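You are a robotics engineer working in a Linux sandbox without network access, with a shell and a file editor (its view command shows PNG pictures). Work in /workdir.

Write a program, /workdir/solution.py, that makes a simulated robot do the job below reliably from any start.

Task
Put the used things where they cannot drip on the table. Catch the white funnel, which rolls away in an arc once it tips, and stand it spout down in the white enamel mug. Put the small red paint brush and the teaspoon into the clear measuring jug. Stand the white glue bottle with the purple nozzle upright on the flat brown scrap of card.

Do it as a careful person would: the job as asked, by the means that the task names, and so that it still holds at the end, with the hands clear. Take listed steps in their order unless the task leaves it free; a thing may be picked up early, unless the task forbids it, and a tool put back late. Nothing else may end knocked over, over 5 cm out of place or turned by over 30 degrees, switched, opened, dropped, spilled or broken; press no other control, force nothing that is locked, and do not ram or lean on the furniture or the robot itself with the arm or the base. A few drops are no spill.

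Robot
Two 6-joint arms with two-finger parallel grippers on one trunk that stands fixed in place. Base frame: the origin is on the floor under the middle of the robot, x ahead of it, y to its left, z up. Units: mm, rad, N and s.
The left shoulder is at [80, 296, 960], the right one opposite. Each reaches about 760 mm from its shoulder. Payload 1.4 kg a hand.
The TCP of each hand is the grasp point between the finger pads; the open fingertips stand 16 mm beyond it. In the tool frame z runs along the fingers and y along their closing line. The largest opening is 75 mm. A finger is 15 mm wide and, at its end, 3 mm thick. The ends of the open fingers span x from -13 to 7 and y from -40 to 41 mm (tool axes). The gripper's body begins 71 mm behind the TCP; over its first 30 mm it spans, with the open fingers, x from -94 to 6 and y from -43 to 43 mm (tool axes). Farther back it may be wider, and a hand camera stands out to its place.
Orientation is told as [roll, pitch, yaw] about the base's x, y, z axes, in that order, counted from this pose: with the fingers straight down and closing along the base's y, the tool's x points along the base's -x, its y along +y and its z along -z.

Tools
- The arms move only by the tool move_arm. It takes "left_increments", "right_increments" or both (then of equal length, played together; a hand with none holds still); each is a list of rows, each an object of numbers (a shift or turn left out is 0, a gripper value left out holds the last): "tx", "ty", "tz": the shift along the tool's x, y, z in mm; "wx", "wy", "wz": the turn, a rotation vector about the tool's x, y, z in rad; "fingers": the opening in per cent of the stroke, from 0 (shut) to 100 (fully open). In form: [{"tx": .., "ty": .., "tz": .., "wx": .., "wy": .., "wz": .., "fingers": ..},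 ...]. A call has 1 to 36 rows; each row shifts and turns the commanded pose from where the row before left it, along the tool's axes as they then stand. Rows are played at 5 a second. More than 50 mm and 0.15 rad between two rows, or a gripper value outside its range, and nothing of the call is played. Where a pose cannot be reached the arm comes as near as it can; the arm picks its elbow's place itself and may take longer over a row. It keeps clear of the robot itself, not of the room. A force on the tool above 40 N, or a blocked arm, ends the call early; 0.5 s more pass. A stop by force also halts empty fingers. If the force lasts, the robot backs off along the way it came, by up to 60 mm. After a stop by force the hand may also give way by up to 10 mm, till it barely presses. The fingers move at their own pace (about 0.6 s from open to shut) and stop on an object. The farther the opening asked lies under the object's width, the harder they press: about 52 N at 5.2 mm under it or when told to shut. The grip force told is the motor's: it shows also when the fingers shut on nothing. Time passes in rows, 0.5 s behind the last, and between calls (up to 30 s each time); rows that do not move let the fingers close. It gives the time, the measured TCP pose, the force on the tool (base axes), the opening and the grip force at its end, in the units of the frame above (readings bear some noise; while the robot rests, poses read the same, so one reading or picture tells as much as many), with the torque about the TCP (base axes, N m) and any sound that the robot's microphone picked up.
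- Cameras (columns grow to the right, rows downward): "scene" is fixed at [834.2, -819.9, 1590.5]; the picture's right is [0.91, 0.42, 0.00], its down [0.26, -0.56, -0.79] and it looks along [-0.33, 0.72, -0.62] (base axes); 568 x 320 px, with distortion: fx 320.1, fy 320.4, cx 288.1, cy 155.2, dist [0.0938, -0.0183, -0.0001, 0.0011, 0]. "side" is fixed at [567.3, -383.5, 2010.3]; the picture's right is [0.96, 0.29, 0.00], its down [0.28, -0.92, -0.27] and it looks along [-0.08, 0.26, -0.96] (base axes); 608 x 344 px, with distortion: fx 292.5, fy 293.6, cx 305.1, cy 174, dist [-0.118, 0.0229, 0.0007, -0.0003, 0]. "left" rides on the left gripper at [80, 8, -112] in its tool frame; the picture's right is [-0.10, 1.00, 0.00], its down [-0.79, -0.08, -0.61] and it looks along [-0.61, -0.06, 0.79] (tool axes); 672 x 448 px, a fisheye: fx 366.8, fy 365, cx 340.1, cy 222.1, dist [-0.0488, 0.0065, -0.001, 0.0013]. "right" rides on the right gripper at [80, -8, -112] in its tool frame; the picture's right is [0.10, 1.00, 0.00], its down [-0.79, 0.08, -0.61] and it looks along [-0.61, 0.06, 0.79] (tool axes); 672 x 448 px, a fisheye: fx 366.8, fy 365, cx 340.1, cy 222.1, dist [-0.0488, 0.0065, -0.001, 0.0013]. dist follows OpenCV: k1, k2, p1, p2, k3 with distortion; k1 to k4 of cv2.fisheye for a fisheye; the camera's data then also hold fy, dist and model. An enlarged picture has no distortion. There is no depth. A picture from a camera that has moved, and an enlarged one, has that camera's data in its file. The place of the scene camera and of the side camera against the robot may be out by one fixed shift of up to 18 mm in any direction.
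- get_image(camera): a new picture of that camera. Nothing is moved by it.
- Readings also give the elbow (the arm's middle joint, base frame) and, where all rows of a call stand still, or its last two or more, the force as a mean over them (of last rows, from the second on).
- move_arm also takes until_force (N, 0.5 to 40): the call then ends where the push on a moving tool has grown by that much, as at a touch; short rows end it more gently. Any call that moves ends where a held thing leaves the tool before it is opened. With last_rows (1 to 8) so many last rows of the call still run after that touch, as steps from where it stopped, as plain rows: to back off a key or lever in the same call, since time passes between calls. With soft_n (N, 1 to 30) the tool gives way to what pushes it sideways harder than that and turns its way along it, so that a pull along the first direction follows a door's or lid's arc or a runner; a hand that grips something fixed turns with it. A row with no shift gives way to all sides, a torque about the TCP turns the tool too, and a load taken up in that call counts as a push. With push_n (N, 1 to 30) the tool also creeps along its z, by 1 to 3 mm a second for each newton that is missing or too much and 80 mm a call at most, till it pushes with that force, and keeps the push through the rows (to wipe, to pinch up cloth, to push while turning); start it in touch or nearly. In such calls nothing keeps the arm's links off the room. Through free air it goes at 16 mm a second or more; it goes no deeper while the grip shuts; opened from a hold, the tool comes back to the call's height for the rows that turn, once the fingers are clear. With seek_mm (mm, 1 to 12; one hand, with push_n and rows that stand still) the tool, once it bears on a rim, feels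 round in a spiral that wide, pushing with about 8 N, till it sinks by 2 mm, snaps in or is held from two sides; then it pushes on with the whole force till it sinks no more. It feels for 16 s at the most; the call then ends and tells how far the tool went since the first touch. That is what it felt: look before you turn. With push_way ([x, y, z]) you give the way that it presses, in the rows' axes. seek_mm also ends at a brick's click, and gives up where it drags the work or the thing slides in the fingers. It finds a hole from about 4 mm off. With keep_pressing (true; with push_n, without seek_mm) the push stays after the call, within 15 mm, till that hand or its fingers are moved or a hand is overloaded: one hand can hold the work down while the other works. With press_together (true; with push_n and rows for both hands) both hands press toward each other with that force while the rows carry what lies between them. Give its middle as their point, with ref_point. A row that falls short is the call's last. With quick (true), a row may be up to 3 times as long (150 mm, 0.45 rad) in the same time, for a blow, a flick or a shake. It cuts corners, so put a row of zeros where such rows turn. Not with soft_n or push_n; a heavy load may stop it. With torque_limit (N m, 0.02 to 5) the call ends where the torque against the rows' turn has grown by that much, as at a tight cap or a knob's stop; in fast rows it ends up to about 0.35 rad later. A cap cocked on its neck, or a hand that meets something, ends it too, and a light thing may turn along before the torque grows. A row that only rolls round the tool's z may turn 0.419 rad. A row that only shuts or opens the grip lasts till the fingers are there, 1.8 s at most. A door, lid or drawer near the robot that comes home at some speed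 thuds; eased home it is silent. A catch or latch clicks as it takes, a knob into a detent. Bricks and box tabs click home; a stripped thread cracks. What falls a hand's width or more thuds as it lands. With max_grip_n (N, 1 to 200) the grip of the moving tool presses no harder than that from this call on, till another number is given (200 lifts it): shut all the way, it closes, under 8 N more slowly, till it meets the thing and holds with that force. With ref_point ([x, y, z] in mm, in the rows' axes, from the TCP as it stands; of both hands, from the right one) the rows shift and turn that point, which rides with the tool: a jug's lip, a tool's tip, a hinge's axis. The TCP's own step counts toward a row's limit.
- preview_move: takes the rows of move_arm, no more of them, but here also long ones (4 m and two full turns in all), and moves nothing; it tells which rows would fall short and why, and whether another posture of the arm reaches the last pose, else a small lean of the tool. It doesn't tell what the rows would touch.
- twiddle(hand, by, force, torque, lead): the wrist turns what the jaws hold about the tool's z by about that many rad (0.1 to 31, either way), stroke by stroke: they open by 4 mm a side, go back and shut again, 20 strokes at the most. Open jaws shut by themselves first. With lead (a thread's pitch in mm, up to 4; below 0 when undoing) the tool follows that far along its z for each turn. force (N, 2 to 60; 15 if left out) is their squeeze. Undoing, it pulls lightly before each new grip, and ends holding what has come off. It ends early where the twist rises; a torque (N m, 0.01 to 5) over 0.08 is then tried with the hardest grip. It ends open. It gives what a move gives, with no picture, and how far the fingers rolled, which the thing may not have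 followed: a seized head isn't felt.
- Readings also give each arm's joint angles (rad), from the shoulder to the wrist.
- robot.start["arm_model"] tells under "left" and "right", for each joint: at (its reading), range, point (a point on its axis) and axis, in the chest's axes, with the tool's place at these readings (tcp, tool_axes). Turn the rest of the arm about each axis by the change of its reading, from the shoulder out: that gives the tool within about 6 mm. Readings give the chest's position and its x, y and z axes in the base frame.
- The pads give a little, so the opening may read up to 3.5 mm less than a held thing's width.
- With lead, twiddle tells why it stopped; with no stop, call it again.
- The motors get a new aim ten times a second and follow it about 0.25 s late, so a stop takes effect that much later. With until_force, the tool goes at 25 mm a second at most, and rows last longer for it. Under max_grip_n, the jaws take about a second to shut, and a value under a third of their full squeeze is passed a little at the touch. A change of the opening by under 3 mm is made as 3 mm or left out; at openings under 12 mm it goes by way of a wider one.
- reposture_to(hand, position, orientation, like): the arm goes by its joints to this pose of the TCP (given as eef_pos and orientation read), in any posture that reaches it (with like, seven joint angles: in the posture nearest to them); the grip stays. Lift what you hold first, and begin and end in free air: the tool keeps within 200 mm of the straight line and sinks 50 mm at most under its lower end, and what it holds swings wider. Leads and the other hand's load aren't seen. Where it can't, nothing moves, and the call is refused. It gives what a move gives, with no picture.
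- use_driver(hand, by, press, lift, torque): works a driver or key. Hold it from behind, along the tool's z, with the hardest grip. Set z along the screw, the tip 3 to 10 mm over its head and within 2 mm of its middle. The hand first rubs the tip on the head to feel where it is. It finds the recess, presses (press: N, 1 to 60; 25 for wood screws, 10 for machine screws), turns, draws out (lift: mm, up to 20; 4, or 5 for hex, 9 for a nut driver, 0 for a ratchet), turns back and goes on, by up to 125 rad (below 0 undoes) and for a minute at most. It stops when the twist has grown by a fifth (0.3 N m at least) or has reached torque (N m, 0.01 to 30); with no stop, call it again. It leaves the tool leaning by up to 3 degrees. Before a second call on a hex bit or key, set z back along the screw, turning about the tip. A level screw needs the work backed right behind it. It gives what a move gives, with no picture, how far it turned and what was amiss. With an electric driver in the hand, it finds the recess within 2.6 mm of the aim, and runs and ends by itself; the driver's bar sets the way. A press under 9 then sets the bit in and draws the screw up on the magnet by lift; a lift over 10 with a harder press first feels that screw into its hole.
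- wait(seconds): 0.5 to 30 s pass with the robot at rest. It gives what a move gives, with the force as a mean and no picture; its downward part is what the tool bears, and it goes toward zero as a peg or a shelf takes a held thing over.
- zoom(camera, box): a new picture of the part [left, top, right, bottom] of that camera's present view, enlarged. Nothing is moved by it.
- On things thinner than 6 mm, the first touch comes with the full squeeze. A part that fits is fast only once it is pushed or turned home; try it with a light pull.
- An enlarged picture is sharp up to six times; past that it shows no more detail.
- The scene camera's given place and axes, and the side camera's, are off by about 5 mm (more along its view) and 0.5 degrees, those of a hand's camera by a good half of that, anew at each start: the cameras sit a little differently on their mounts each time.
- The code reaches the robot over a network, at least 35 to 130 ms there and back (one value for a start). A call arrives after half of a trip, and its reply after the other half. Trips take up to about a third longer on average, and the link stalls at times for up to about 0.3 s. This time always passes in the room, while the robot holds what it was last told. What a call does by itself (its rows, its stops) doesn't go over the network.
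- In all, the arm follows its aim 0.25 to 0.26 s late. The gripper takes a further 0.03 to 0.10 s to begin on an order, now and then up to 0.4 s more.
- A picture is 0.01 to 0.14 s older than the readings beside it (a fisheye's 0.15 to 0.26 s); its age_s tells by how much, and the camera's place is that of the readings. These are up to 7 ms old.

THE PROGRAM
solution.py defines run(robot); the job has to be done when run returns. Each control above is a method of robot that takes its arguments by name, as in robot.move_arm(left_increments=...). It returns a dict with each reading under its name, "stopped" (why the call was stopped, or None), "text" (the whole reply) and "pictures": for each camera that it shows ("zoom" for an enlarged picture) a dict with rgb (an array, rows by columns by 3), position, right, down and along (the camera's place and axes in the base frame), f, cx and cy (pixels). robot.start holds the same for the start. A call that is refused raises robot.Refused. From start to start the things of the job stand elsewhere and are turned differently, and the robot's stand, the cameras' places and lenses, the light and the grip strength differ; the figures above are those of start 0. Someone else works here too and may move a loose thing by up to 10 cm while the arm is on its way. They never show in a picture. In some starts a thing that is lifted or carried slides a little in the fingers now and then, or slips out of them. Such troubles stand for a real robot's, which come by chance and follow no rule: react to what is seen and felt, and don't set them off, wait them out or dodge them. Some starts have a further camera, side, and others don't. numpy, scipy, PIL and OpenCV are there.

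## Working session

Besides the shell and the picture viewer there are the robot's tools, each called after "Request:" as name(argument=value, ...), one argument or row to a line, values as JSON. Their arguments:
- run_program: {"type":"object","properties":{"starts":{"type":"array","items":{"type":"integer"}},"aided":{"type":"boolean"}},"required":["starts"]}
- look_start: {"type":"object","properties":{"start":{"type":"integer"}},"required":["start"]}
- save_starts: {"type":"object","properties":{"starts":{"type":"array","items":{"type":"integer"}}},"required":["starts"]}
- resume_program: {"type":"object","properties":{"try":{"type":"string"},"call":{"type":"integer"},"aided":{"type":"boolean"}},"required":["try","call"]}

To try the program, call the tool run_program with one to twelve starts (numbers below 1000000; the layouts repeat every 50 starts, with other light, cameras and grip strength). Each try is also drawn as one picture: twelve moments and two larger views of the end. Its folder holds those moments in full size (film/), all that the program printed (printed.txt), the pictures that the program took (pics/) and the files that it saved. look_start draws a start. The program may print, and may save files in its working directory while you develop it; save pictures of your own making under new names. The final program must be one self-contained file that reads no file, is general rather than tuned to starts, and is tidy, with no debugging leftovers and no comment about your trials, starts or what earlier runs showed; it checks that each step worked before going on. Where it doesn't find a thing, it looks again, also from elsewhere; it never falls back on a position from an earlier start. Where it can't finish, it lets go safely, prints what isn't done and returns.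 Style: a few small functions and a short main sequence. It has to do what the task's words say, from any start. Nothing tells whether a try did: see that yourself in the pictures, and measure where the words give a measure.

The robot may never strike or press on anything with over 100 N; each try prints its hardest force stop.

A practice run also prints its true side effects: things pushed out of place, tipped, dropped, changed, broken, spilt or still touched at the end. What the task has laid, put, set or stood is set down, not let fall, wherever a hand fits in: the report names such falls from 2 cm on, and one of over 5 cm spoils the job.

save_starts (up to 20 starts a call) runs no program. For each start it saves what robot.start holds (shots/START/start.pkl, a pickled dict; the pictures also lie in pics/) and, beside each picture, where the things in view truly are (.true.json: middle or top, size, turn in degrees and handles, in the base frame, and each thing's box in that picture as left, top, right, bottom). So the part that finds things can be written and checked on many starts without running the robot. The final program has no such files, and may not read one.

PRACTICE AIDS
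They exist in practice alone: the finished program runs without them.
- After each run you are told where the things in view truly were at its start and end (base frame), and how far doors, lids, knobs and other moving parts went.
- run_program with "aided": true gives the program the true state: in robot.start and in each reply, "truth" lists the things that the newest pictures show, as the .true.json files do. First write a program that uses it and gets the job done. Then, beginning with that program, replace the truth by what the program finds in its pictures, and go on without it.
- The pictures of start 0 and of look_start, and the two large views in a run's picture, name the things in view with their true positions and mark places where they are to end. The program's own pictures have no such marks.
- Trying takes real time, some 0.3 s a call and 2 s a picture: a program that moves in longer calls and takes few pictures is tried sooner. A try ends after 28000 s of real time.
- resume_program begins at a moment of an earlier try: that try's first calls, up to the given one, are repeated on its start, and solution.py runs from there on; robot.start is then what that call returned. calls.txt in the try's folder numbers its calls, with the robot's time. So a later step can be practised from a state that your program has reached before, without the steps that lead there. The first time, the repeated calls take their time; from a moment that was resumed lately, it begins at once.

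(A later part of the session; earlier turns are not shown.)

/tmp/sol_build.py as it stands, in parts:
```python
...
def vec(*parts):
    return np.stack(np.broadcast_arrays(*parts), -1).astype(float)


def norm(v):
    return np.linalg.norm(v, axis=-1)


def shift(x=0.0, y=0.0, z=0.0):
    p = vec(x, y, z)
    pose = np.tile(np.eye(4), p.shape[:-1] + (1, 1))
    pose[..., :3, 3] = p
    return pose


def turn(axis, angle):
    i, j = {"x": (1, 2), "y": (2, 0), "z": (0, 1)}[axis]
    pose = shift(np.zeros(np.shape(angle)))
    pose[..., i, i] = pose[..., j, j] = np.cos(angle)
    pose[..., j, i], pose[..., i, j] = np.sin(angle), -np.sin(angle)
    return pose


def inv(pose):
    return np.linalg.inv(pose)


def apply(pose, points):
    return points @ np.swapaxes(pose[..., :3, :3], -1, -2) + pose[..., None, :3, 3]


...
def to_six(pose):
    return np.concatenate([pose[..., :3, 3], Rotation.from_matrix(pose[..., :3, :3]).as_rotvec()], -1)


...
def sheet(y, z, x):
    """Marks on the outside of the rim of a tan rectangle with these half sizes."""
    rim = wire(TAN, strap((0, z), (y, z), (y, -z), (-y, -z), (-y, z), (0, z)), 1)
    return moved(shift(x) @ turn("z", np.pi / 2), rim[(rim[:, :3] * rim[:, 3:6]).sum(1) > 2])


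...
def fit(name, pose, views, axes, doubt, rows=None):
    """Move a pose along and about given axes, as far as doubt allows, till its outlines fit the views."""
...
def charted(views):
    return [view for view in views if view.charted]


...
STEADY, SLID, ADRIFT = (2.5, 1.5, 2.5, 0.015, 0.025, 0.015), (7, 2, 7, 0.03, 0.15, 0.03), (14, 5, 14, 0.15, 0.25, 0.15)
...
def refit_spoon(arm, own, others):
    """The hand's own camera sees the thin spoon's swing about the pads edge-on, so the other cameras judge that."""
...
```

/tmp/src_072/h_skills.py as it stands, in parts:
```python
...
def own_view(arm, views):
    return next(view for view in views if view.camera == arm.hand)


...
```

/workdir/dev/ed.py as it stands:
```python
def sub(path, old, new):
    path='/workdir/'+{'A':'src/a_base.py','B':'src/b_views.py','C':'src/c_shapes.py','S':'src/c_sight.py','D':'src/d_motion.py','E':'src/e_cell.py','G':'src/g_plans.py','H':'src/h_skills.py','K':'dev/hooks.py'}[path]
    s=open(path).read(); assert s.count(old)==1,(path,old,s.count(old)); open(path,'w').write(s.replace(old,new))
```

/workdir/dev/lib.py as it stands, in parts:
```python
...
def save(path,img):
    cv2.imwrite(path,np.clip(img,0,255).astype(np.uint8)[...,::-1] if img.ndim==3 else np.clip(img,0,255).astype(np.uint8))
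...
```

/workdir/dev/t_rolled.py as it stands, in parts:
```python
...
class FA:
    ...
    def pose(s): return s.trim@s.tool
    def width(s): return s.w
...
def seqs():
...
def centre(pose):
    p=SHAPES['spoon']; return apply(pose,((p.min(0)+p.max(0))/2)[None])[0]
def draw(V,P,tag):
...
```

View /workdir/dev/my.png

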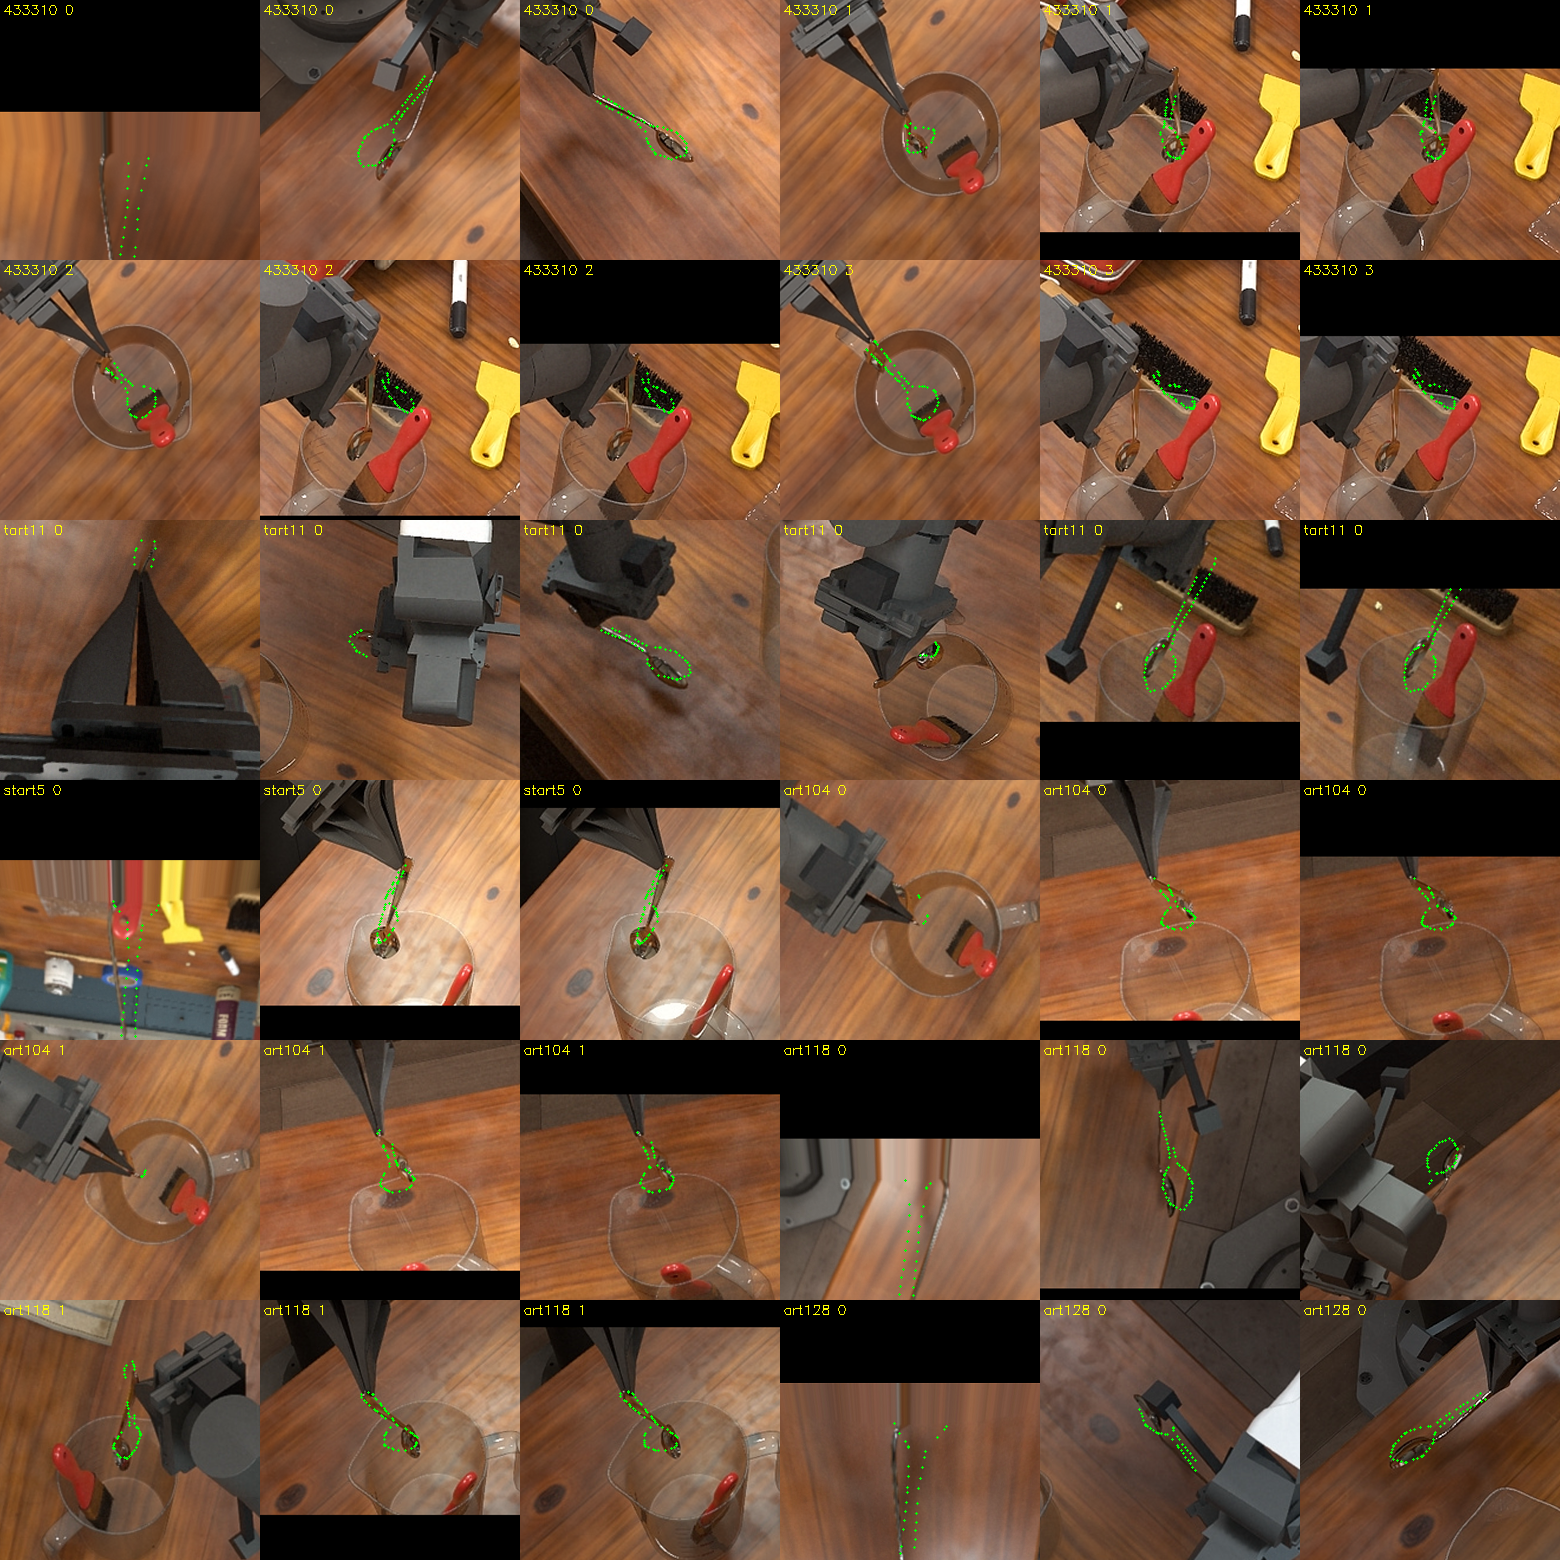

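```bash
cd /workdir/dev; export OMP_NUM_THREADS=1; python - <<'E'
from ed import sub
sub('H','''def refit_spoon(arm, own, others):
    """The hand's own camera sees the thin spoon's swing about the pads edge-on, so the other cameras judge that."""
    swings''','''def refit_spoon(arm, own, others):
    """The hand's own camera sees the thin spoon's swing about the pads edge-on, so the other cameras judge that."""
    if arm.width() < 4 and abs(arm.hold[1, 1]) > 0.7:  # it has rolled onto its faces, one way or the other
        holds = HANDLE @ turn("z", np.array([-1, 1]) * np.pi / 2) @ inv(HANDLE) @ arm.hold
        arm.hold = max(holds, key=lambda hold: fit("spoon", arm.pose() @ inv(hold), others + [own], arm.pose(), SLID).match)
    swings''')
sub('H','''PRESS = 5 ''','''HANDLE = shift(-1, 0, 100) @ turn("y", -0.125)  # its z runs along the spoon's handle
PRESS = 5 ''')
E
time python t_rolled.py; cp /tmp/r0.png my.png
```

```text
433310 0 dark 0.13 all 0.18 own 0.19 change [ -1. -14.  15.] [-90.   1.  -4.] trim [0. 0. 0.] err [0. 0. 0.]
433310 1 dark 0.55 all 0.31 own 0.13 change [-0.  0. -0.] [  0. -26.  -0.] trim [ 1. -6. -1.] err [0. 0. 0.]
433310 2 dark 0.54 all 0.24 own 0.06 change [-0.  0. -0.] [  0. -15.  -0.] trim [ 0. -2.  1.] err [0. 0. 0.]
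433310 3 dark 0.46 all 0.20 own 0.05 change [-0.  0.  0.] [  0. -15.  -0.] trim [ 2. -1.  2.] err [0. 0. 0.]
021_start11 0 dark 0.26 all 0.44 own 0.42 change [-7. 17. 16.] [89.  5. -8.] trim [0. 0. 0.] err [ -7. -11.   6.]
021_start11 0 dark 0.46 all 0.35 own 0.36 change [ -0. -17.  16.] [-90.   3.   1.] trim [  2. -15.  -1.] err [-14. -11.   3.]
021_start5 0 dark 0.26 all 0.29 own 0.36 change [ -6. -23.  20.] [-86.   2. -25.] trim [0. 0. 0.] err [-13.   3.  10.]
022_start104 0 dark 0.17 all 0.17 own 0.23 change [ -7. -14.  20.] [-85.   2. -30.] trim [0. 0. 0.] err [16.  1.  5.]
022_start104 1 dark 0.42 all 0.25 own 0.23 change [-0. -0. -0.] [ 0. 15. -0.] trim [-6. -2.  3.] err [-4. -1. 12.]
022_start118 0 dark 0.12 all 0.13 own 0.17 change [-2. 17. 17.] [89.  0. 10.] trim [0. 0. 0.] err [ 3. -8. 10.]
022_start118 1 dark 0.35 all 0.16 own 0.11 change [-0.  0.  0.] [-0. -0. -0.] trim [0. 0. 0.] err [-4. -1.  6.]
022_start128 0 dark 0.34 all 0.30 own 0.23 change [ -5. -14.  14.] [-88. -12. -18.] trim [0. 0. 0.] err [-3. 13. -9.]
022_start128 1 dark 0.23 all 0.25 own 0.28 change [0. 0. 0.] [-0. 15.  0.] trim [0. 0. 0.] err [-2.  8.  3.]
025_start130 0 dark 0.29 all 0.59 own 0.58 change [  7. -19.  19.] [-86.   0.  25.] trim [0. 0. 0.] err [-5. -3. -0.]
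025_start130 1 dark 0.39 all 0.42 own 0.28 change [-4. -0. -3.] [-0.  1. -0.] trim [ 3. -4. -4.] err [-4. -4.  5.]
025_start134 0 dark 0.41 all 0.56 own 0.68 change [  9. -16.  10.] [-83.  -1.  34.] trim [0. 0. 0.] err [ 1. -9.  1.]
025_start134 1 dark 0.20 all 0.64 own 0.65 change [ 2. -0. -1.] [0. 0. 0.] trim [0. 0. 0.] err [ 1. -3.  1.]
025_start134 2 dark 0.21 all 0.61 own 0.61 change [-2.  0. -0.] [-0. -1. -0.] trim [0. 0. 0.] err [ 1. -5.  2.]
027_start137 0 dark 0.59 all 0.42 own 0.38 change [ -6. -17.  16.] [-88.  -8. -19.] trim [0. 0. 0.] err [-8. -7. -2.]
027_start137 1 dark 0.61 all 0.44 own 0.40 change [ 6. -0. -5.] [ 0. 10. -0.] trim [ 8. -8. -5.] err [ -9. -14.  -3.]
028_start146 0 dark 0.57 all 0.50 own 0.48 change [  1. -16.  15.] [-88.  -1. -16.] trim [0. 0. 0.] err [3. 6. 3.]
028_start146 1 dark 0.60 all 0.57 own 0.40 change [ 0. -1.  2.] [-0.  0.  1.] trim [0. 0. 0.] err [0. 6. 1.]
028_start146 2 dark 0.19 all 0.48 own 0.41 change [ 1. -1. -1.] [ 0. -0.  0.] trim [0. 0. 0.] err [1. 5. 2.]
028_start150 0 dark 0.21 all 0.25 own 0.31 change [-3. 17. 17.] [88.  0. 17.] trim [0. 0. 0.] err [-3. -7.  8.]
028_start150 1 dark 0.16 all 0.12 own 0.17 change [ 0.  0. -0.] [-0. -5.  0.] trim [0. 0. 0.] err [ -7. -10.   9.]
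029_start201 0 dark 0.16 all 0.13 own 0.13 change [-4. 13. 12.] [88. -8. 18.] trim [0. 0. 0.] err [ 14.  -4. -10.]
029_start201 1 dark 0.52 all 0.21 own 0.12 change [-0.  0. -0.] [-0.  5. -0.] trim [-11.   3.  -3.] err [6. 5. 1.]
030_start226 0 dark 0.45 all 0.44 own 0.50 change [ 7. 12.  6.] [ 65. -11. -62.] trim [0. 0. 0.] err [4. 3. 4.]
030_start226 1 dark 0.35 all 0.40 own 0.50 change [-0.  0. -0.] [ 0. -0.  0.] trim [0. 0. 0.] err [4. 4. 4.]
030_start236 0 dark 0.52 all 0.44 own 0.40 change [  4. -15.  10.] [-88.   9.  18.] trim [0. 0. 0.] err [ 1. -5.  2.]
030_start242 0 dark 0.54 all 0.43 own 0.41 change [ -9. -20.  15.] [-85. -18. -30.] trim [0. 0. 0.] err [  8.  11. -14.]
033_start251 0 dark 0.36 all 0.31 own 0.30 change [  2. -15.  15.] [-90.   9.   6.] trim [0. 0. 0.] err [ 4. -4.  8.]
033_start257 0 dark 0.00 all 0.23 own 0.23 change [ 3. 15. 14.] [ 88.  -1. -21.] trim [0. 0. 0.] err [ 0. 12.  0.]
033_start257 1 dark 0.44 all 0.20 own 0.13 change [ 0. -0. -0.] [0. 0. 0.] trim [0. 0. 0.] err [-1. 16.  4.]
033_start257 2 dark 0.63 all 0.29 own 0.10 change [ 0. -0.  0.] [-0.  0. -0.] trim [ 3.  4. -3.] err [ 4. 19.  4.]
038_start311 0 dark 0.55 all 0.51 own 0.39 change [ 4. 15. 13.] [ 88.   1. -17.] trim [0. 0. 0.] err [-7.  2.  1.]
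038_start311 1 dark 0.48 all 0.47 own 0.41 change [-2.  0. -2.] [-0. -0. -0.] trim [0. 0. 0.] err [-6.  1.  4.]
038_start311 2 dark 0.46 all 0.44 own 0.41 change [ 0. -0. -0.] [-0. -0. -0.] trim [0. 0. 0.] err [-8.  2.  4.]
062_start6157 0 dark 0.00 all 0.64 own 0.64 change [ 6. 13. 15.] [ 84.  -0. -32.] trim [0. 0. 0.] err [-0. -7. -5.]
062_start6157 1 dark 0.32 all 0.46 own 0.61 change [-0. -0. -4.] [-0.  1. -1.] trim [0. 0. 0.] err [ 3.  3. -2.]
062_start6157 2 dark 0.17 all 0.59 own 0.63 change [ 2.  0. -0.] [-0.  0. -0.] trim [0. 0. 0.] err [ 4.  5. -2.]
067_start6171 0 dark 0.47 all 0.34 own 0.28 change [-1. 12. 11.] [90. -0.  5.] trim [0. 0. 0.] err [-1.  6. -1.]
067_start6171 1 dark 0.43 all 0.24 own 0.16 change [-0. -0. -0.] [-0. -0. -0.] trim [ 2. -3.  3.] err [18. 10.  0.]
067_start6171 2 dark 0.55 all 0.29 own 0.17 change [-0. -0. -0.] [ 0.  5. -0.] trim [-5. -7.  1.] err [ 9.  9. -1.]
071_start6190 0 dark 0.42 all 0.55 own 0.57 change [ 6. 10.  5.] [ 88.   1. -18.] trim [0. 0. 0.] err [0. 0. 0.]
071_start6190 1 dark 0.45 all 0.50 own 0.46 change [-5.  1. -2.] [0. 2. 0.] trim [-0. -2.  0.] err [0. 0. 0.]
071_start6190 2 dark 0.48 all 0.62 own 0.66 change [ 5. -1.  3.] [ 0. -1. -0.] trim [0. 0. 0.] err [0. 0. 0.]
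071_start6190 3 dark 0.36 all 0.57 own 0.59 change [-1.  0. -2.] [-0.  0. -0.] trim [0. 0. 0.] err [0. 0. 0.]
071_start6190 0 dark 0.45 all 0.55 own 0.58 change [ 7. 10. 15.] [89. -0. -9.] trim [0. 0. 0.] err [0. 0. 0.]
071_start6190 1 dark 0.54 all 0.53 own 0.50 change [-3. -0. -2.] [-0. -4.  0.] trim [-9. -4.  3.] err [0. 0. 0.]
mean err 10.9 max 20.6
real	0m11.726s
user	0m11.526s
sys	0m0.160s
```

View /workdir/dev/my.png

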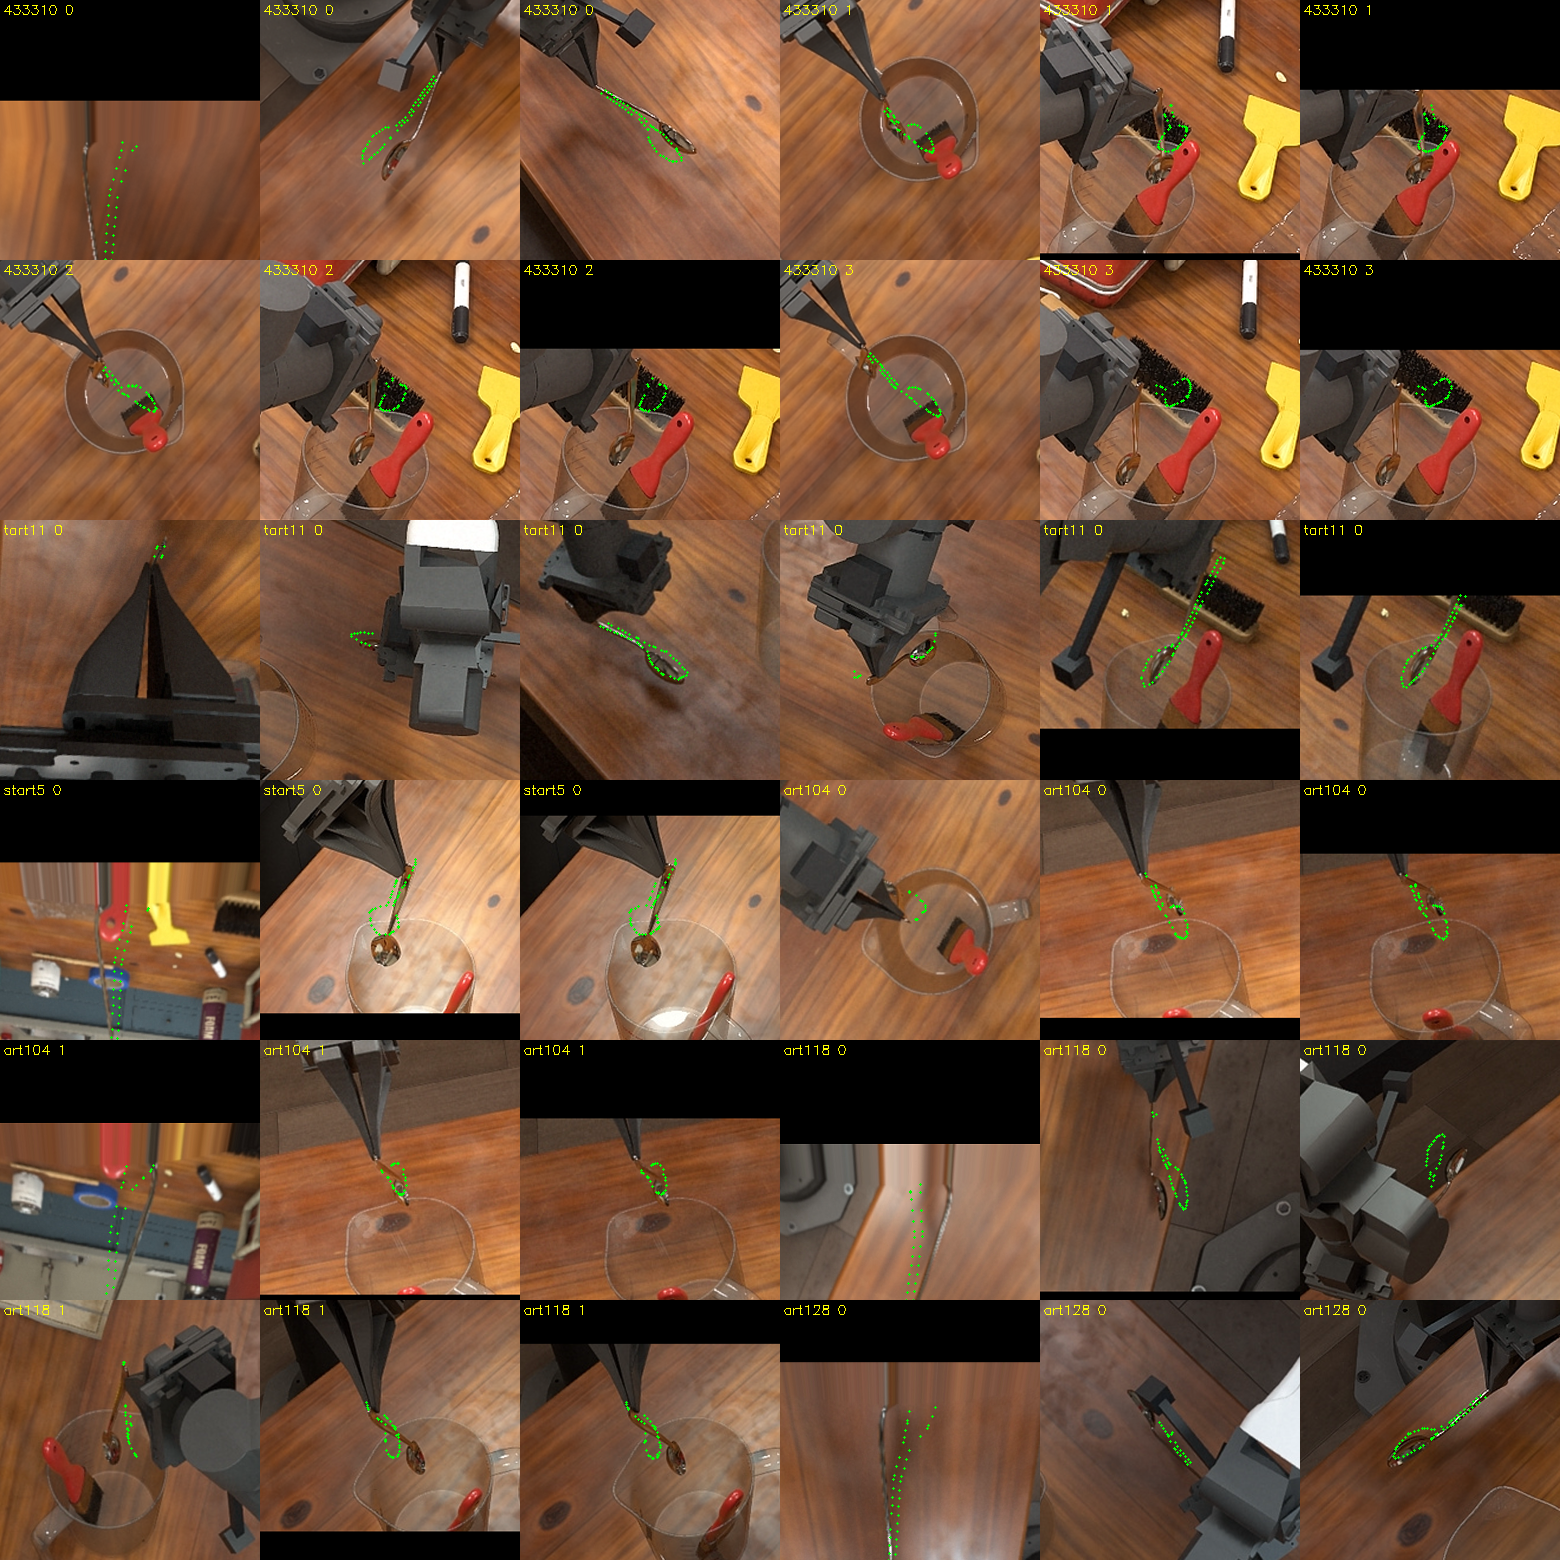

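```bash
cd /workdir/dev; export OMP_NUM_THREADS=1; cat > t_slope.py <<'E'
from t_rolled import *
ims=[]
for run,h,hold,L in seqs():
    get,T,w,t=L[0]; V=get(); own=[v for v in V if v.camera==h][0]; oth=[v for v in charted(V) if v is not own]
    tip=apply(hold,vec(0,0,12)[None] if vec(0,0,12).ndim==1 else vec(0,0,12))[0]; st=tip[2]; x=np.interp(st,(100,132,140),(-1,-5,-5.5))
    R=[]
    for sg in (-1,1):
        for sl in np.arange(-4,3)*0.07:
            H=shift(x,0,st)@turn('y',sl); hh=H@turn('z',sg*np.pi/2)@inv(H)@hold
            f=fit('spoon',T@inv(hh),oth+[own],T,SLID); R.append((f.match,sg,sl,f.pose))
    m,sg,sl,P=max(R,key=lambda r:r[0]); hh=inv(P)@T
    print(run,'station %.0f -> %.0f'%(st,apply(hh,vec(0,0,12).reshape(1,3))[0,2]),'best %.2f sign %d'%(m,sg),'axis y %.2f'%(hh[2,1]*np.sign(hh[0,1])),'|',' '.join('%.2f'%r[0] for r in R[:7]),'|',' '.join('%.2f'%r[0] for r in R[7:]),np.round(centre(P)-t['centre']) if t else '')
    ims+=draw([own]+oth[:2],P,run[-6:])
for i in range(0,len(ims),36): save('/tmp/r%d.png'%(i//36),sheet(ims[i:i+36],6))
E
time python t_slope.py; cp /tmp/r0.png my.png
```

```text
433310 station 123 -> 126 best 0.58 sign -1 axis y -0.10 | 0.27 0.30 0.43 0.53 0.55 0.54 0.58 | 0.43 0.44 0.32 0.28 0.29 0.29 0.18 
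021_start11 station 112 -> 123 best 0.43 sign -1 axis y 0.24 | 0.37 0.43 0.42 0.41 0.38 0.36 0.39 | 0.30 0.27 0.40 0.41 0.40 0.39 0.23 [ -9. -16.   9.]
021_start11 station 124 -> 125 best 0.50 sign -1 axis y -0.05 | 0.25 0.24 0.44 0.45 0.50 0.46 0.36 | 0.42 0.39 0.43 0.36 0.26 0.26 0.24 [-6. -2. -3.]
021_start5 station 120 -> 124 best 0.40 sign -1 axis y -0.10 | 0.27 0.24 0.33 0.36 0.36 0.40 0.38 | 0.36 0.32 0.30 0.33 0.28 0.26 0.25 [-4. -8.  5.]
022_start104 station 114 -> 101 best 0.42 sign -1 axis y 0.10 | 0.34 0.30 0.42 0.41 0.19 0.19 0.23 | 0.23 0.23 0.30 0.27 0.26 0.37 0.29 [ 6.  3. 20.]
022_start118 station 119 -> 126 best 0.48 sign 1 axis y -0.06 | 0.33 0.39 0.34 0.30 0.31 0.28 0.17 | 0.16 0.17 0.45 0.47 0.48 0.48 0.47 [10.  3.  0.]
022_start128 station 118 -> 129 best 0.55 sign -1 axis y -0.01 | 0.19 0.24 0.49 0.55 0.55 0.55 0.53 | 0.42 0.43 0.39 0.31 0.26 0.26 0.21 [ 2. -3.  3.]
025_start130 station 115 -> 117 best 0.62 sign -1 axis y 0.11 | 0.36 0.58 0.62 0.60 0.57 0.56 0.26 | 0.27 0.32 0.44 0.46 0.30 0.31 0.29 [-5. -4.  1.]
025_start134 station 109 -> 110 best 0.60 sign -1 axis y 0.17 | 0.54 0.60 0.58 0.54 0.52 0.18 0.18 | 0.25 0.32 0.38 0.40 0.41 0.24 0.29 [ 4. -8. -1.]
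027_start137 station 122 -> 124 best 0.59 sign -1 axis y -0.00 | 0.23 0.28 0.49 0.57 0.59 0.57 0.56 | 0.48 0.49 0.50 0.33 0.33 0.32 0.23 [ -4. -13.   4.]
028_start146 station 121 -> 116 best 0.51 sign 1 axis y 0.10 | 0.28 0.38 0.43 0.43 0.47 0.46 0.21 | 0.47 0.50 0.50 0.51 0.42 0.42 0.39 [3. 4. 0.]
028_start150 station 120 -> 129 best 0.54 sign 1 axis y -0.05 | 0.43 0.48 0.43 0.39 0.39 0.28 0.30 | 0.23 0.25 0.47 0.49 0.54 0.54 0.50 [-0.  5. -3.]
029_start201 station 120 -> 126 best 0.54 sign -1 axis y -0.10 | 0.19 0.21 0.36 0.35 0.40 0.51 0.54 | 0.46 0.37 0.36 0.35 0.25 0.23 0.26 [11.  4.  8.]
030_start226 station 101 -> 99 best 0.52 sign -1 axis y -0.07 | 0.27 0.29 0.31 0.26 0.52 0.50 0.49 | 0.30 0.40 0.48 0.44 0.47 0.37 0.31 [ 5.  3. -0.]
030_start236 station 104 -> 105 best 0.43 sign 1 axis y 0.13 | 0.23 0.30 0.33 0.37 0.41 0.38 0.33 | 0.30 0.31 0.40 0.43 0.32 0.28 0.22 [0. 0. 2.]
030_start242 station 119 -> 125 best 0.59 sign -1 axis y -0.03 | 0.19 0.19 0.55 0.58 0.57 0.59 0.57 | 0.39 0.38 0.30 0.35 0.32 0.32 0.26 [ 9. -4.  4.]
033_start251 station 123 -> 126 best 0.64 sign -1 axis y -0.05 | 0.35 0.32 0.55 0.63 0.64 0.63 0.61 | 0.51 0.49 0.35 0.36 0.40 0.23 0.22 [13. -1.  3.]
033_start257 station 122 -> 127 best 0.64 sign -1 axis y -0.09 | 0.16 0.23 0.40 0.63 0.63 0.64 0.63 | 0.53 0.49 0.39 0.27 0.23 0.23 0.22 [  6.   7. -12.]
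038_start311 station 119 -> 115 best 0.54 sign -1 axis y 0.07 | 0.33 0.44 0.53 0.53 0.54 0.47 0.27 | 0.27 0.25 0.35 0.46 0.45 0.45 0.44 [-9.  2.  2.]
062_start6157 station 113 -> 108 best 0.63 sign 1 axis y 0.13 | 0.30 0.28 0.49 0.49 0.50 0.27 0.33 | 0.51 0.61 0.63 0.62 0.57 0.27 0.30 [ -1.  -2. -10.]
067_start6171 station 121 -> 127 best 0.51 sign -1 axis y -0.11 | 0.23 0.26 0.27 0.44 0.47 0.50 0.51 | 0.47 0.45 0.32 0.32 0.30 0.22 0.22 [3. 2. 2.]
071_start6190 station 103 -> 111 best 0.56 sign 1 axis y 0.14 | 0.25 0.33 0.41 0.38 0.40 0.35 0.38 | 0.54 0.56 0.54 0.52 0.48 0.39 0.41 
071_start6190 station 105 -> 112 best 0.58 sign 1 axis y 0.13 | 0.35 0.36 0.35 0.37 0.37 0.31 0.35 | 0.56 0.58 0.57 0.57 0.56 0.50 0.40 
real	0m7.809s
user	0m7.661s
sys	0m0.111s
```

View /workdir/dev/my.png

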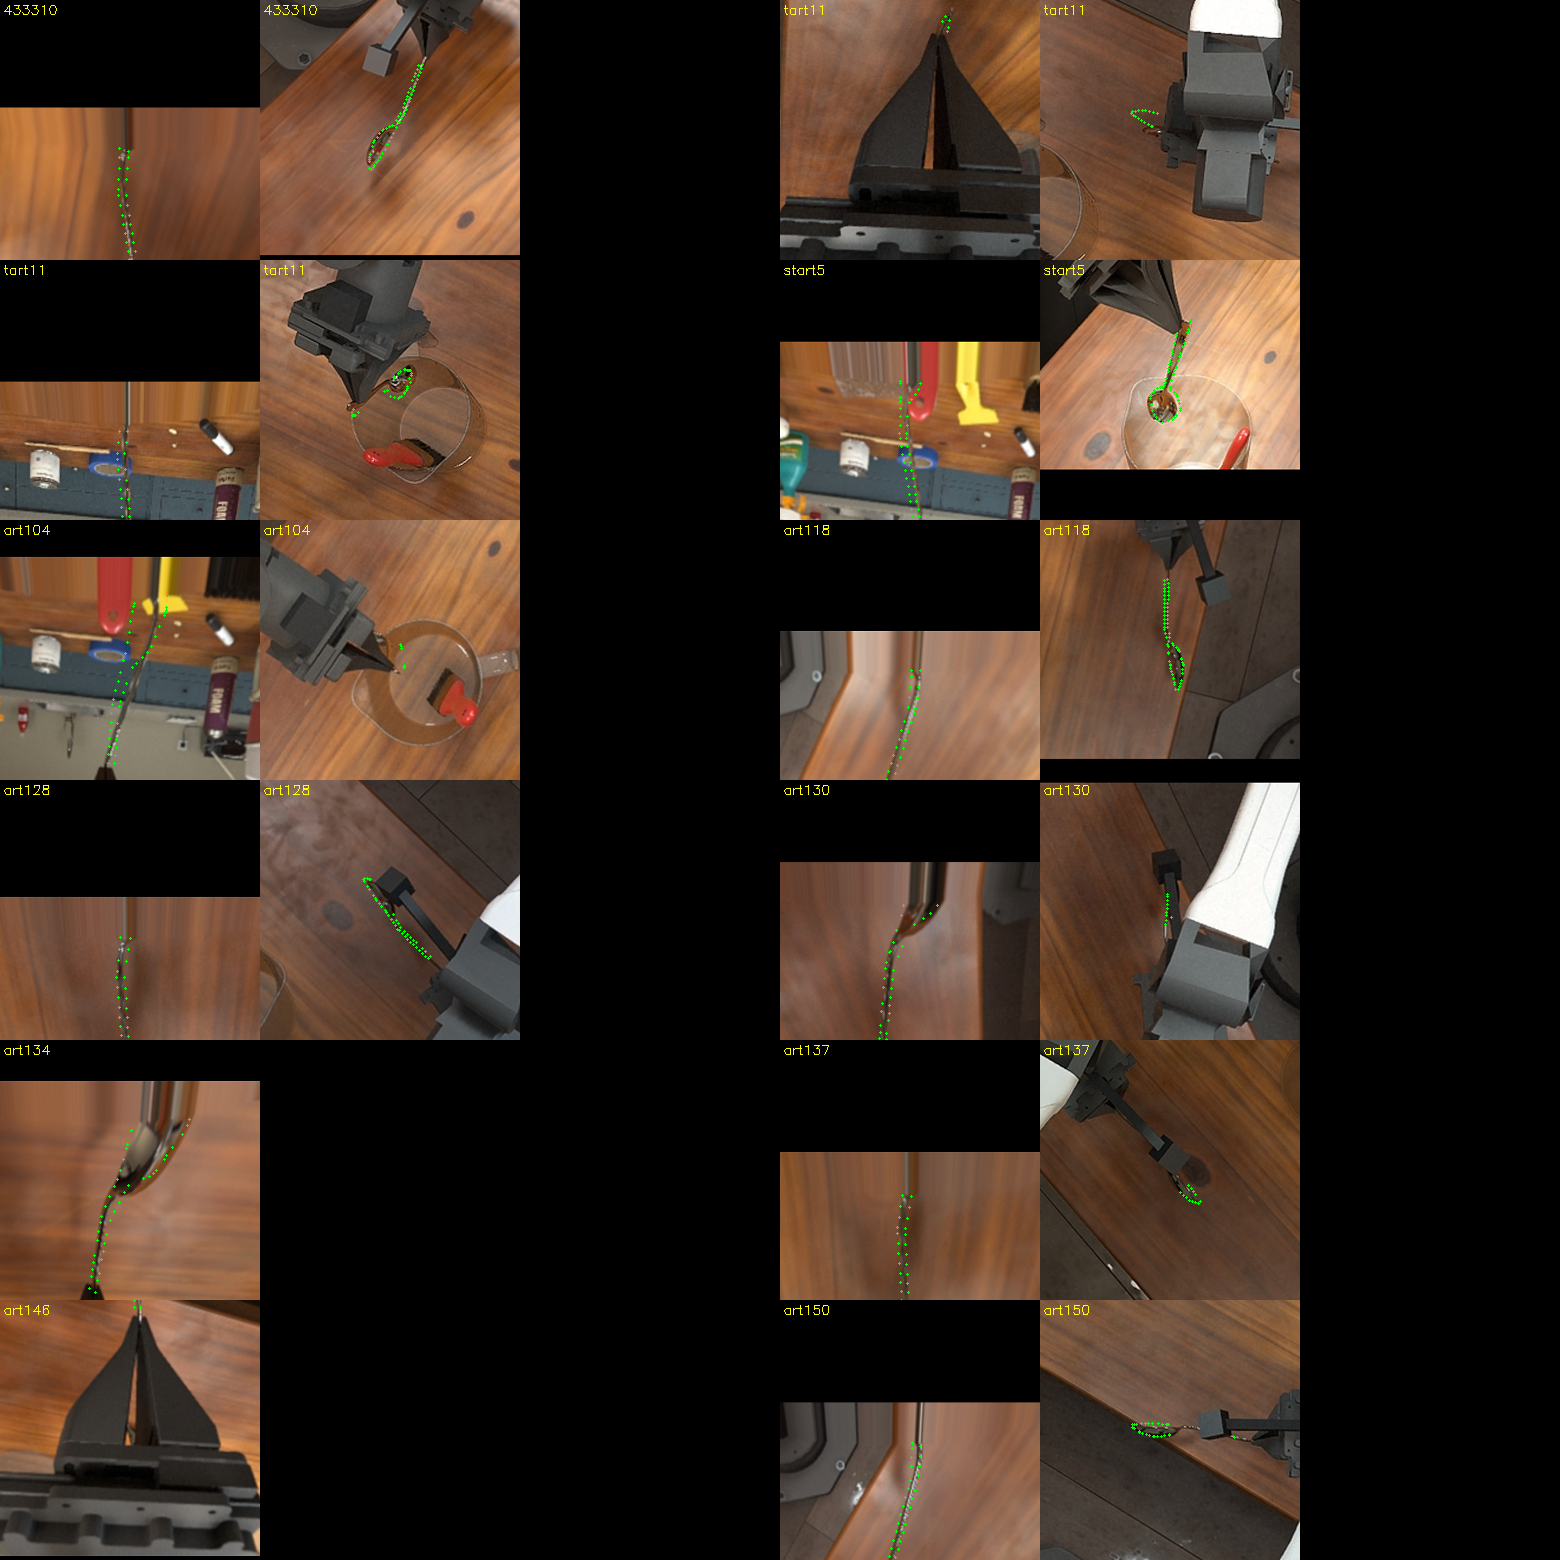

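```bash
cd /workdir/dev; export OMP_NUM_THREADS=1; cp /tmp/src_072/h_skills.py ../src/h_skills.py; cat > t_var.py <<'E'
from t_rolled import *
ROLLS=turn("z",np.array([-1,1])*np.pi/2); base=S.refit_spoon
def mkv(doubt,thr,then):
    def f(arm,own,others):
        tool=arm.pose()
        fits=[fit("spoon",tool@inv(arm.hold)@roll,others+[own],tool,doubt) for roll in ROLLS]
        k=np.argmax([x.match for x in fits]); arm.m=fits[k].match; arm.k=k
        arm.hold=inv(fits[k].pose)@tool if fits[k].match>thr else inv(ROLLS[k])@arm.hold
        if then: base(arm,own,others)
        arm.hold=ROLLS[k]@arm.hold
    return f
def old(arm,own,others): arm.m=arm.k=0; base(arm,own,others)
def none(arm,own,others): arm.m=arm.k=0
VAR={'old':old,'none':none,'B1':mkv((7,3,7,.07,.12,.07),0.42,0),'B1s':mkv((5,3,5,.07,.06,.07),0.42,0),'B2':mkv((7,3,7,.07,.12,.07),0.42,1)}
SEQ=[(run,h,hold,[(get(),T,w,t) for get,T,w,t in L]) for run,h,hold,L in seqs()]
res={}
for name,f in VAR.items():
    E=[]; ims=[]
    for i,(run,h,hold,L) in enumerate(SEQ):
        a=FA(h,hold)
        for k,(V,T,w,t) in enumerate(L):
            a.tool,a.trim,a.w=T,shift(),w; own=own_view(a,V); p0=own.pose; oth=[v for v in charted(V) if v is not own]
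            f(a,own,oth); P=a.pose()@inv(a.hold); e=centre(P)-t['centre'] if t else np.zeros(3)
            if t: E.append(norm(e))
            sw=np.degrees(to_six(inv(a.hold)@hold)[4])
            res.setdefault((i,run,k),[]).append('%.2f/%d %3.0f° %2.0f'%(a.m,a.k,sw,norm(e)))
            if k==len(L)-1: ims+=draw(oth,P@(ROLLS[a.k] if name[0]=='B' else shift()),'%s %d'%(run[-6:],k))[:2]
            own.pose=p0
    print(name,'mean %.1f max %.1f'%(np.mean(E),np.max(E))); save('/tmp/v_%s.png'%name,sheet(ims[:48],8,200))
for k,v in res.items(): print('%-16s'%k[1],k[2],' | '.join(v))
E
time python t_var.py; cp /tmp/v_B1.png my.png
```

```text
old mean 11.4 max 26.4
none mean 11.5 max 29.2
B1 mean 9.6 max 23.0
B1s mean 10.4 max 27.6
B2 mean 9.9 max 23.0
433310           0 0.00/0  10°  0 | 0.00/0   0°  0 | 0.58/1  -1°  0 | 0.59/1  -1°  0 | 0.59/1  -1°  0
433310           1 0.00/0 -10°  0 | 0.00/0   0°  0 | 0.37/1  -1°  0 | 0.39/1  -1°  0 | 0.36/1  -1°  0
433310           2 0.00/0 -36°  0 | 0.00/0   0°  0 | 0.29/0  -1°  0 | 0.29/0  -1°  0 | 0.30/0  -1°  0
433310           3 0.00/0 -41°  0 | 0.00/0   0°  0 | 0.25/1  -1°  0 | 0.28/1  -1°  0 | 0.23/0  -1°  0
021_start11      0 0.00/0  -0°  9 | 0.00/0  -0°  9 | 0.40/1  -0°  9 | 0.43/1   2°  7 | 0.42/1  -0°  9
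021_start11      0 0.00/0   0° 22 | 0.00/0   0° 13 | 0.50/1   3°  6 | 0.50/1   2°  8 | 0.51/1   4°  7
021_start5       0 0.00/0  -0° 13 | 0.00/0  -0° 13 | 0.35/0  -0° 13 | 0.34/0  -0° 13 | 0.34/1  -0° 13
022_start104     0 0.00/0  10° 11 | 0.00/0   0° 20 | 0.38/1   0° 20 | 0.28/1   0° 20 | 0.42/1   0° 20
022_start104     1 0.00/0  10° 14 | 0.00/0   0° 23 | 0.30/0   0° 23 | 0.34/0   0° 23 | 0.29/0   0° 23
022_start118     0 0.00/0   0° 11 | 0.00/0   0° 11 | 0.47/0   1° 11 | 0.48/0  -1° 11 | 0.47/0   1° 11
022_start118     1 0.00/0  -0° 12 | 0.00/0   0°  6 | 0.37/0   1° 11 | 0.34/0  -1° 11 | 0.35/0   1° 11
022_start128     0 0.00/0   0°  9 | 0.00/0   0°  9 | 0.55/1   2°  5 | 0.52/1   0°  8 | 0.51/1   8°  5
022_start128     1 0.00/0   0°  6 | 0.00/0   0°  6 | 0.40/1   2°  2 | 0.40/0   0°  4 | 0.41/1   3°  7
025_start130     0 0.00/0   0°  4 | 0.00/0   0°  4 | 0.58/1  -3° 10 | 0.58/1  -0°  5 | 0.59/1   4°  4
025_start130     1 0.00/0   2° 10 | 0.00/0   0°  4 | 0.51/1   2°  8 | 0.51/1   6°  6 | 0.49/1   5°  6
025_start134     0 0.00/0   0° 13 | 0.00/0   0° 13 | 0.55/1   3° 10 | 0.58/1   1° 11 | 0.54/1   8° 10
025_start134     1 0.00/0   1°  6 | 0.00/0   0° 10 | 0.63/1   6°  4 | 0.62/1   0°  6 | 0.62/1   6°  3
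025_start134     2 0.00/0   1°  6 | 0.00/0   0° 10 | 0.54/1  15° 11 | 0.61/1   2°  7 | 0.59/1  14° 17
027_start137     0 0.00/0 -15° 12 | 0.00/0  -0° 14 | 0.58/1  -0° 14 | 0.59/1  -0° 13 | 0.57/1   0° 16
027_start137     1 0.00/0   5°  9 | 0.00/0  -0° 14 | 0.44/1   2° 15 | 0.44/1   2° 15 | 0.46/1   2° 16
028_start146     0 0.00/0   0°  9 | 0.00/0   0°  9 | 0.54/0 -10°  3 | 0.53/1  -4°  8 | 0.56/0 -12°  5
028_start146     1 0.00/0   0° 10 | 0.00/0   0° 10 | 0.55/0 -11°  5 | 0.59/0  -4°  7 | 0.56/0 -12°  5
028_start146     2 0.00/0   0° 10 | 0.00/0   0° 10 | 0.52/1 -14°  6 | 0.51/0  -5°  9 | 0.51/1 -15°  8
028_start150     0 0.00/0   0°  7 | 0.00/0   0°  7 | 0.53/0 -11°  5 | 0.46/0  -1°  5 | 0.53/0 -11°  6
028_start150     1 0.00/0  -5° 11 | 0.00/0   0° 14 | 0.57/0  -1°  5 | 0.57/0  -0°  5 | 0.58/0  -0°  5
029_start201     0 0.00/0  15° 21 | 0.00/0  -0° 19 | 0.50/1   9° 16 | 0.54/1   4° 15 | 0.50/1   4° 14
029_start201     1 0.00/0  15° 10 | 0.00/0  -0° 18 | 0.42/1   9°  2 | 0.40/1   4°  3 | 0.40/1   4°  6
030_start226     0 0.00/0 -15°  9 | 0.00/0  -0°  3 | 0.52/1   3°  5 | 0.48/1   0°  8 | 0.47/1   1°  7
030_start226     1 0.00/0 -15° 10 | 0.00/0  -0°  4 | 0.42/1   3°  7 | 0.43/1  -1° 12 | 0.44/0  -4° 12
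030_start236     0 0.00/0   0°  4 | 0.00/0   0°  4 | 0.39/1   0°  4 | 0.42/0   0°  4 | 0.45/0   3°  6
030_start242     0 0.00/0  -0°  7 | 0.00/0  -0°  7 | 0.57/1   1° 10 | 0.57/1   1° 11 | 0.57/1   1° 11
033_start251     0 0.00/0  10° 10 | 0.00/0  -0° 10 | 0.64/1  12° 14 | 0.63/1   9° 14 | 0.63/1  12° 15
033_start257     0 0.00/0   0° 13 | 0.00/0   0° 13 | 0.62/1  -6° 13 | 0.63/1  -1° 11 | 0.63/1  -3° 11
033_start257     1 0.00/0  -0° 20 | 0.00/0   0° 20 | 0.61/1   2° 13 | 0.59/1   2° 13 | 0.58/1   1° 13
033_start257     2 0.00/0  -0° 24 | 0.00/0   0° 21 | 0.60/1   4° 13 | 0.57/1   4° 13 | 0.59/1   4° 15
038_start311     0 0.00/0  -0°  6 | 0.00/0  -0°  6 | 0.54/1  -0°  9 | 0.54/1  -0°  9 | 0.54/1  -3°  9
038_start311     1 0.00/0 -10° 14 | 0.00/0  -0°  7 | 0.49/1  -2°  8 | 0.47/1  -0°  9 | 0.46/1  -4°  7
038_start311     2 0.00/0 -10° 15 | 0.00/0  -0°  8 | 0.39/1  -2°  9 | 0.40/1  -0° 10 | 0.41/1  -3°  8
062_start6157    0 0.00/0   0°  7 | 0.00/0  -0° 10 | 0.63/0  -6° 11 | 0.64/0  -1°  8 | 0.62/0  -6° 11
062_start6157    1 0.00/0   0°  9 | 0.00/0  -0° 10 | 0.50/0   3°  4 | 0.46/0   2°  4 | 0.49/0   3°  5
062_start6157    2 0.00/0   0°  9 | 0.00/0  -0° 10 | 0.59/0   3°  6 | 0.61/0   3°  6 | 0.61/0   3°  6
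067_start6171    0 0.00/0   0°  8 | 0.00/0   0°  8 | 0.53/1   4°  5 | 0.49/1   1° 11 | 0.54/1   4°  6
067_start6171    1 0.00/0  10° 26 | 0.00/0   0° 26 | 0.32/1   4° 17 | 0.30/1   1° 27 | 0.40/0   4° 16
067_start6171    2 0.00/0  10° 23 | 0.00/0   0° 29 | 0.36/1   4° 20 | 0.31/1   1° 28 | 0.36/1   4° 10
071_start6190    0 0.00/0   1°  0 | 0.00/0   0°  0 | 0.55/0   5°  0 | 0.55/0   4°  0 | 0.55/0   6°  0
071_start6190    1 0.00/0   6°  0 | 0.00/0   0°  0 | 0.47/0   8°  0 | 0.52/0   6°  0 | 0.49/0   8°  0
071_start6190    2 0.00/0   7°  0 | 0.00/0   0°  0 | 0.61/0   4°  0 | 0.61/0   3°  0 | 0.61/0   3°  0
071_start6190    3 0.00/0   7°  0 | 0.00/0   0°  0 | 0.53/0   5°  0 | 0.55/0   4°  0 | 0.54/0  14°  0
071_start6190    0 0.00/0  -5°  0 | 0.00/0  -0°  0 | 0.58/0   2°  0 | 0.58/0   1°  0 | 0.58/0   3°  0
071_start6190    1 0.00/0  -5°  0 | 0.00/0  -0°  0 | 0.53/0   6°  0 | 0.53/0   5°  0 | 0.53/0   6°  0
real	0m25.030s
user	0m24.476s
sys	0m0.356s
```

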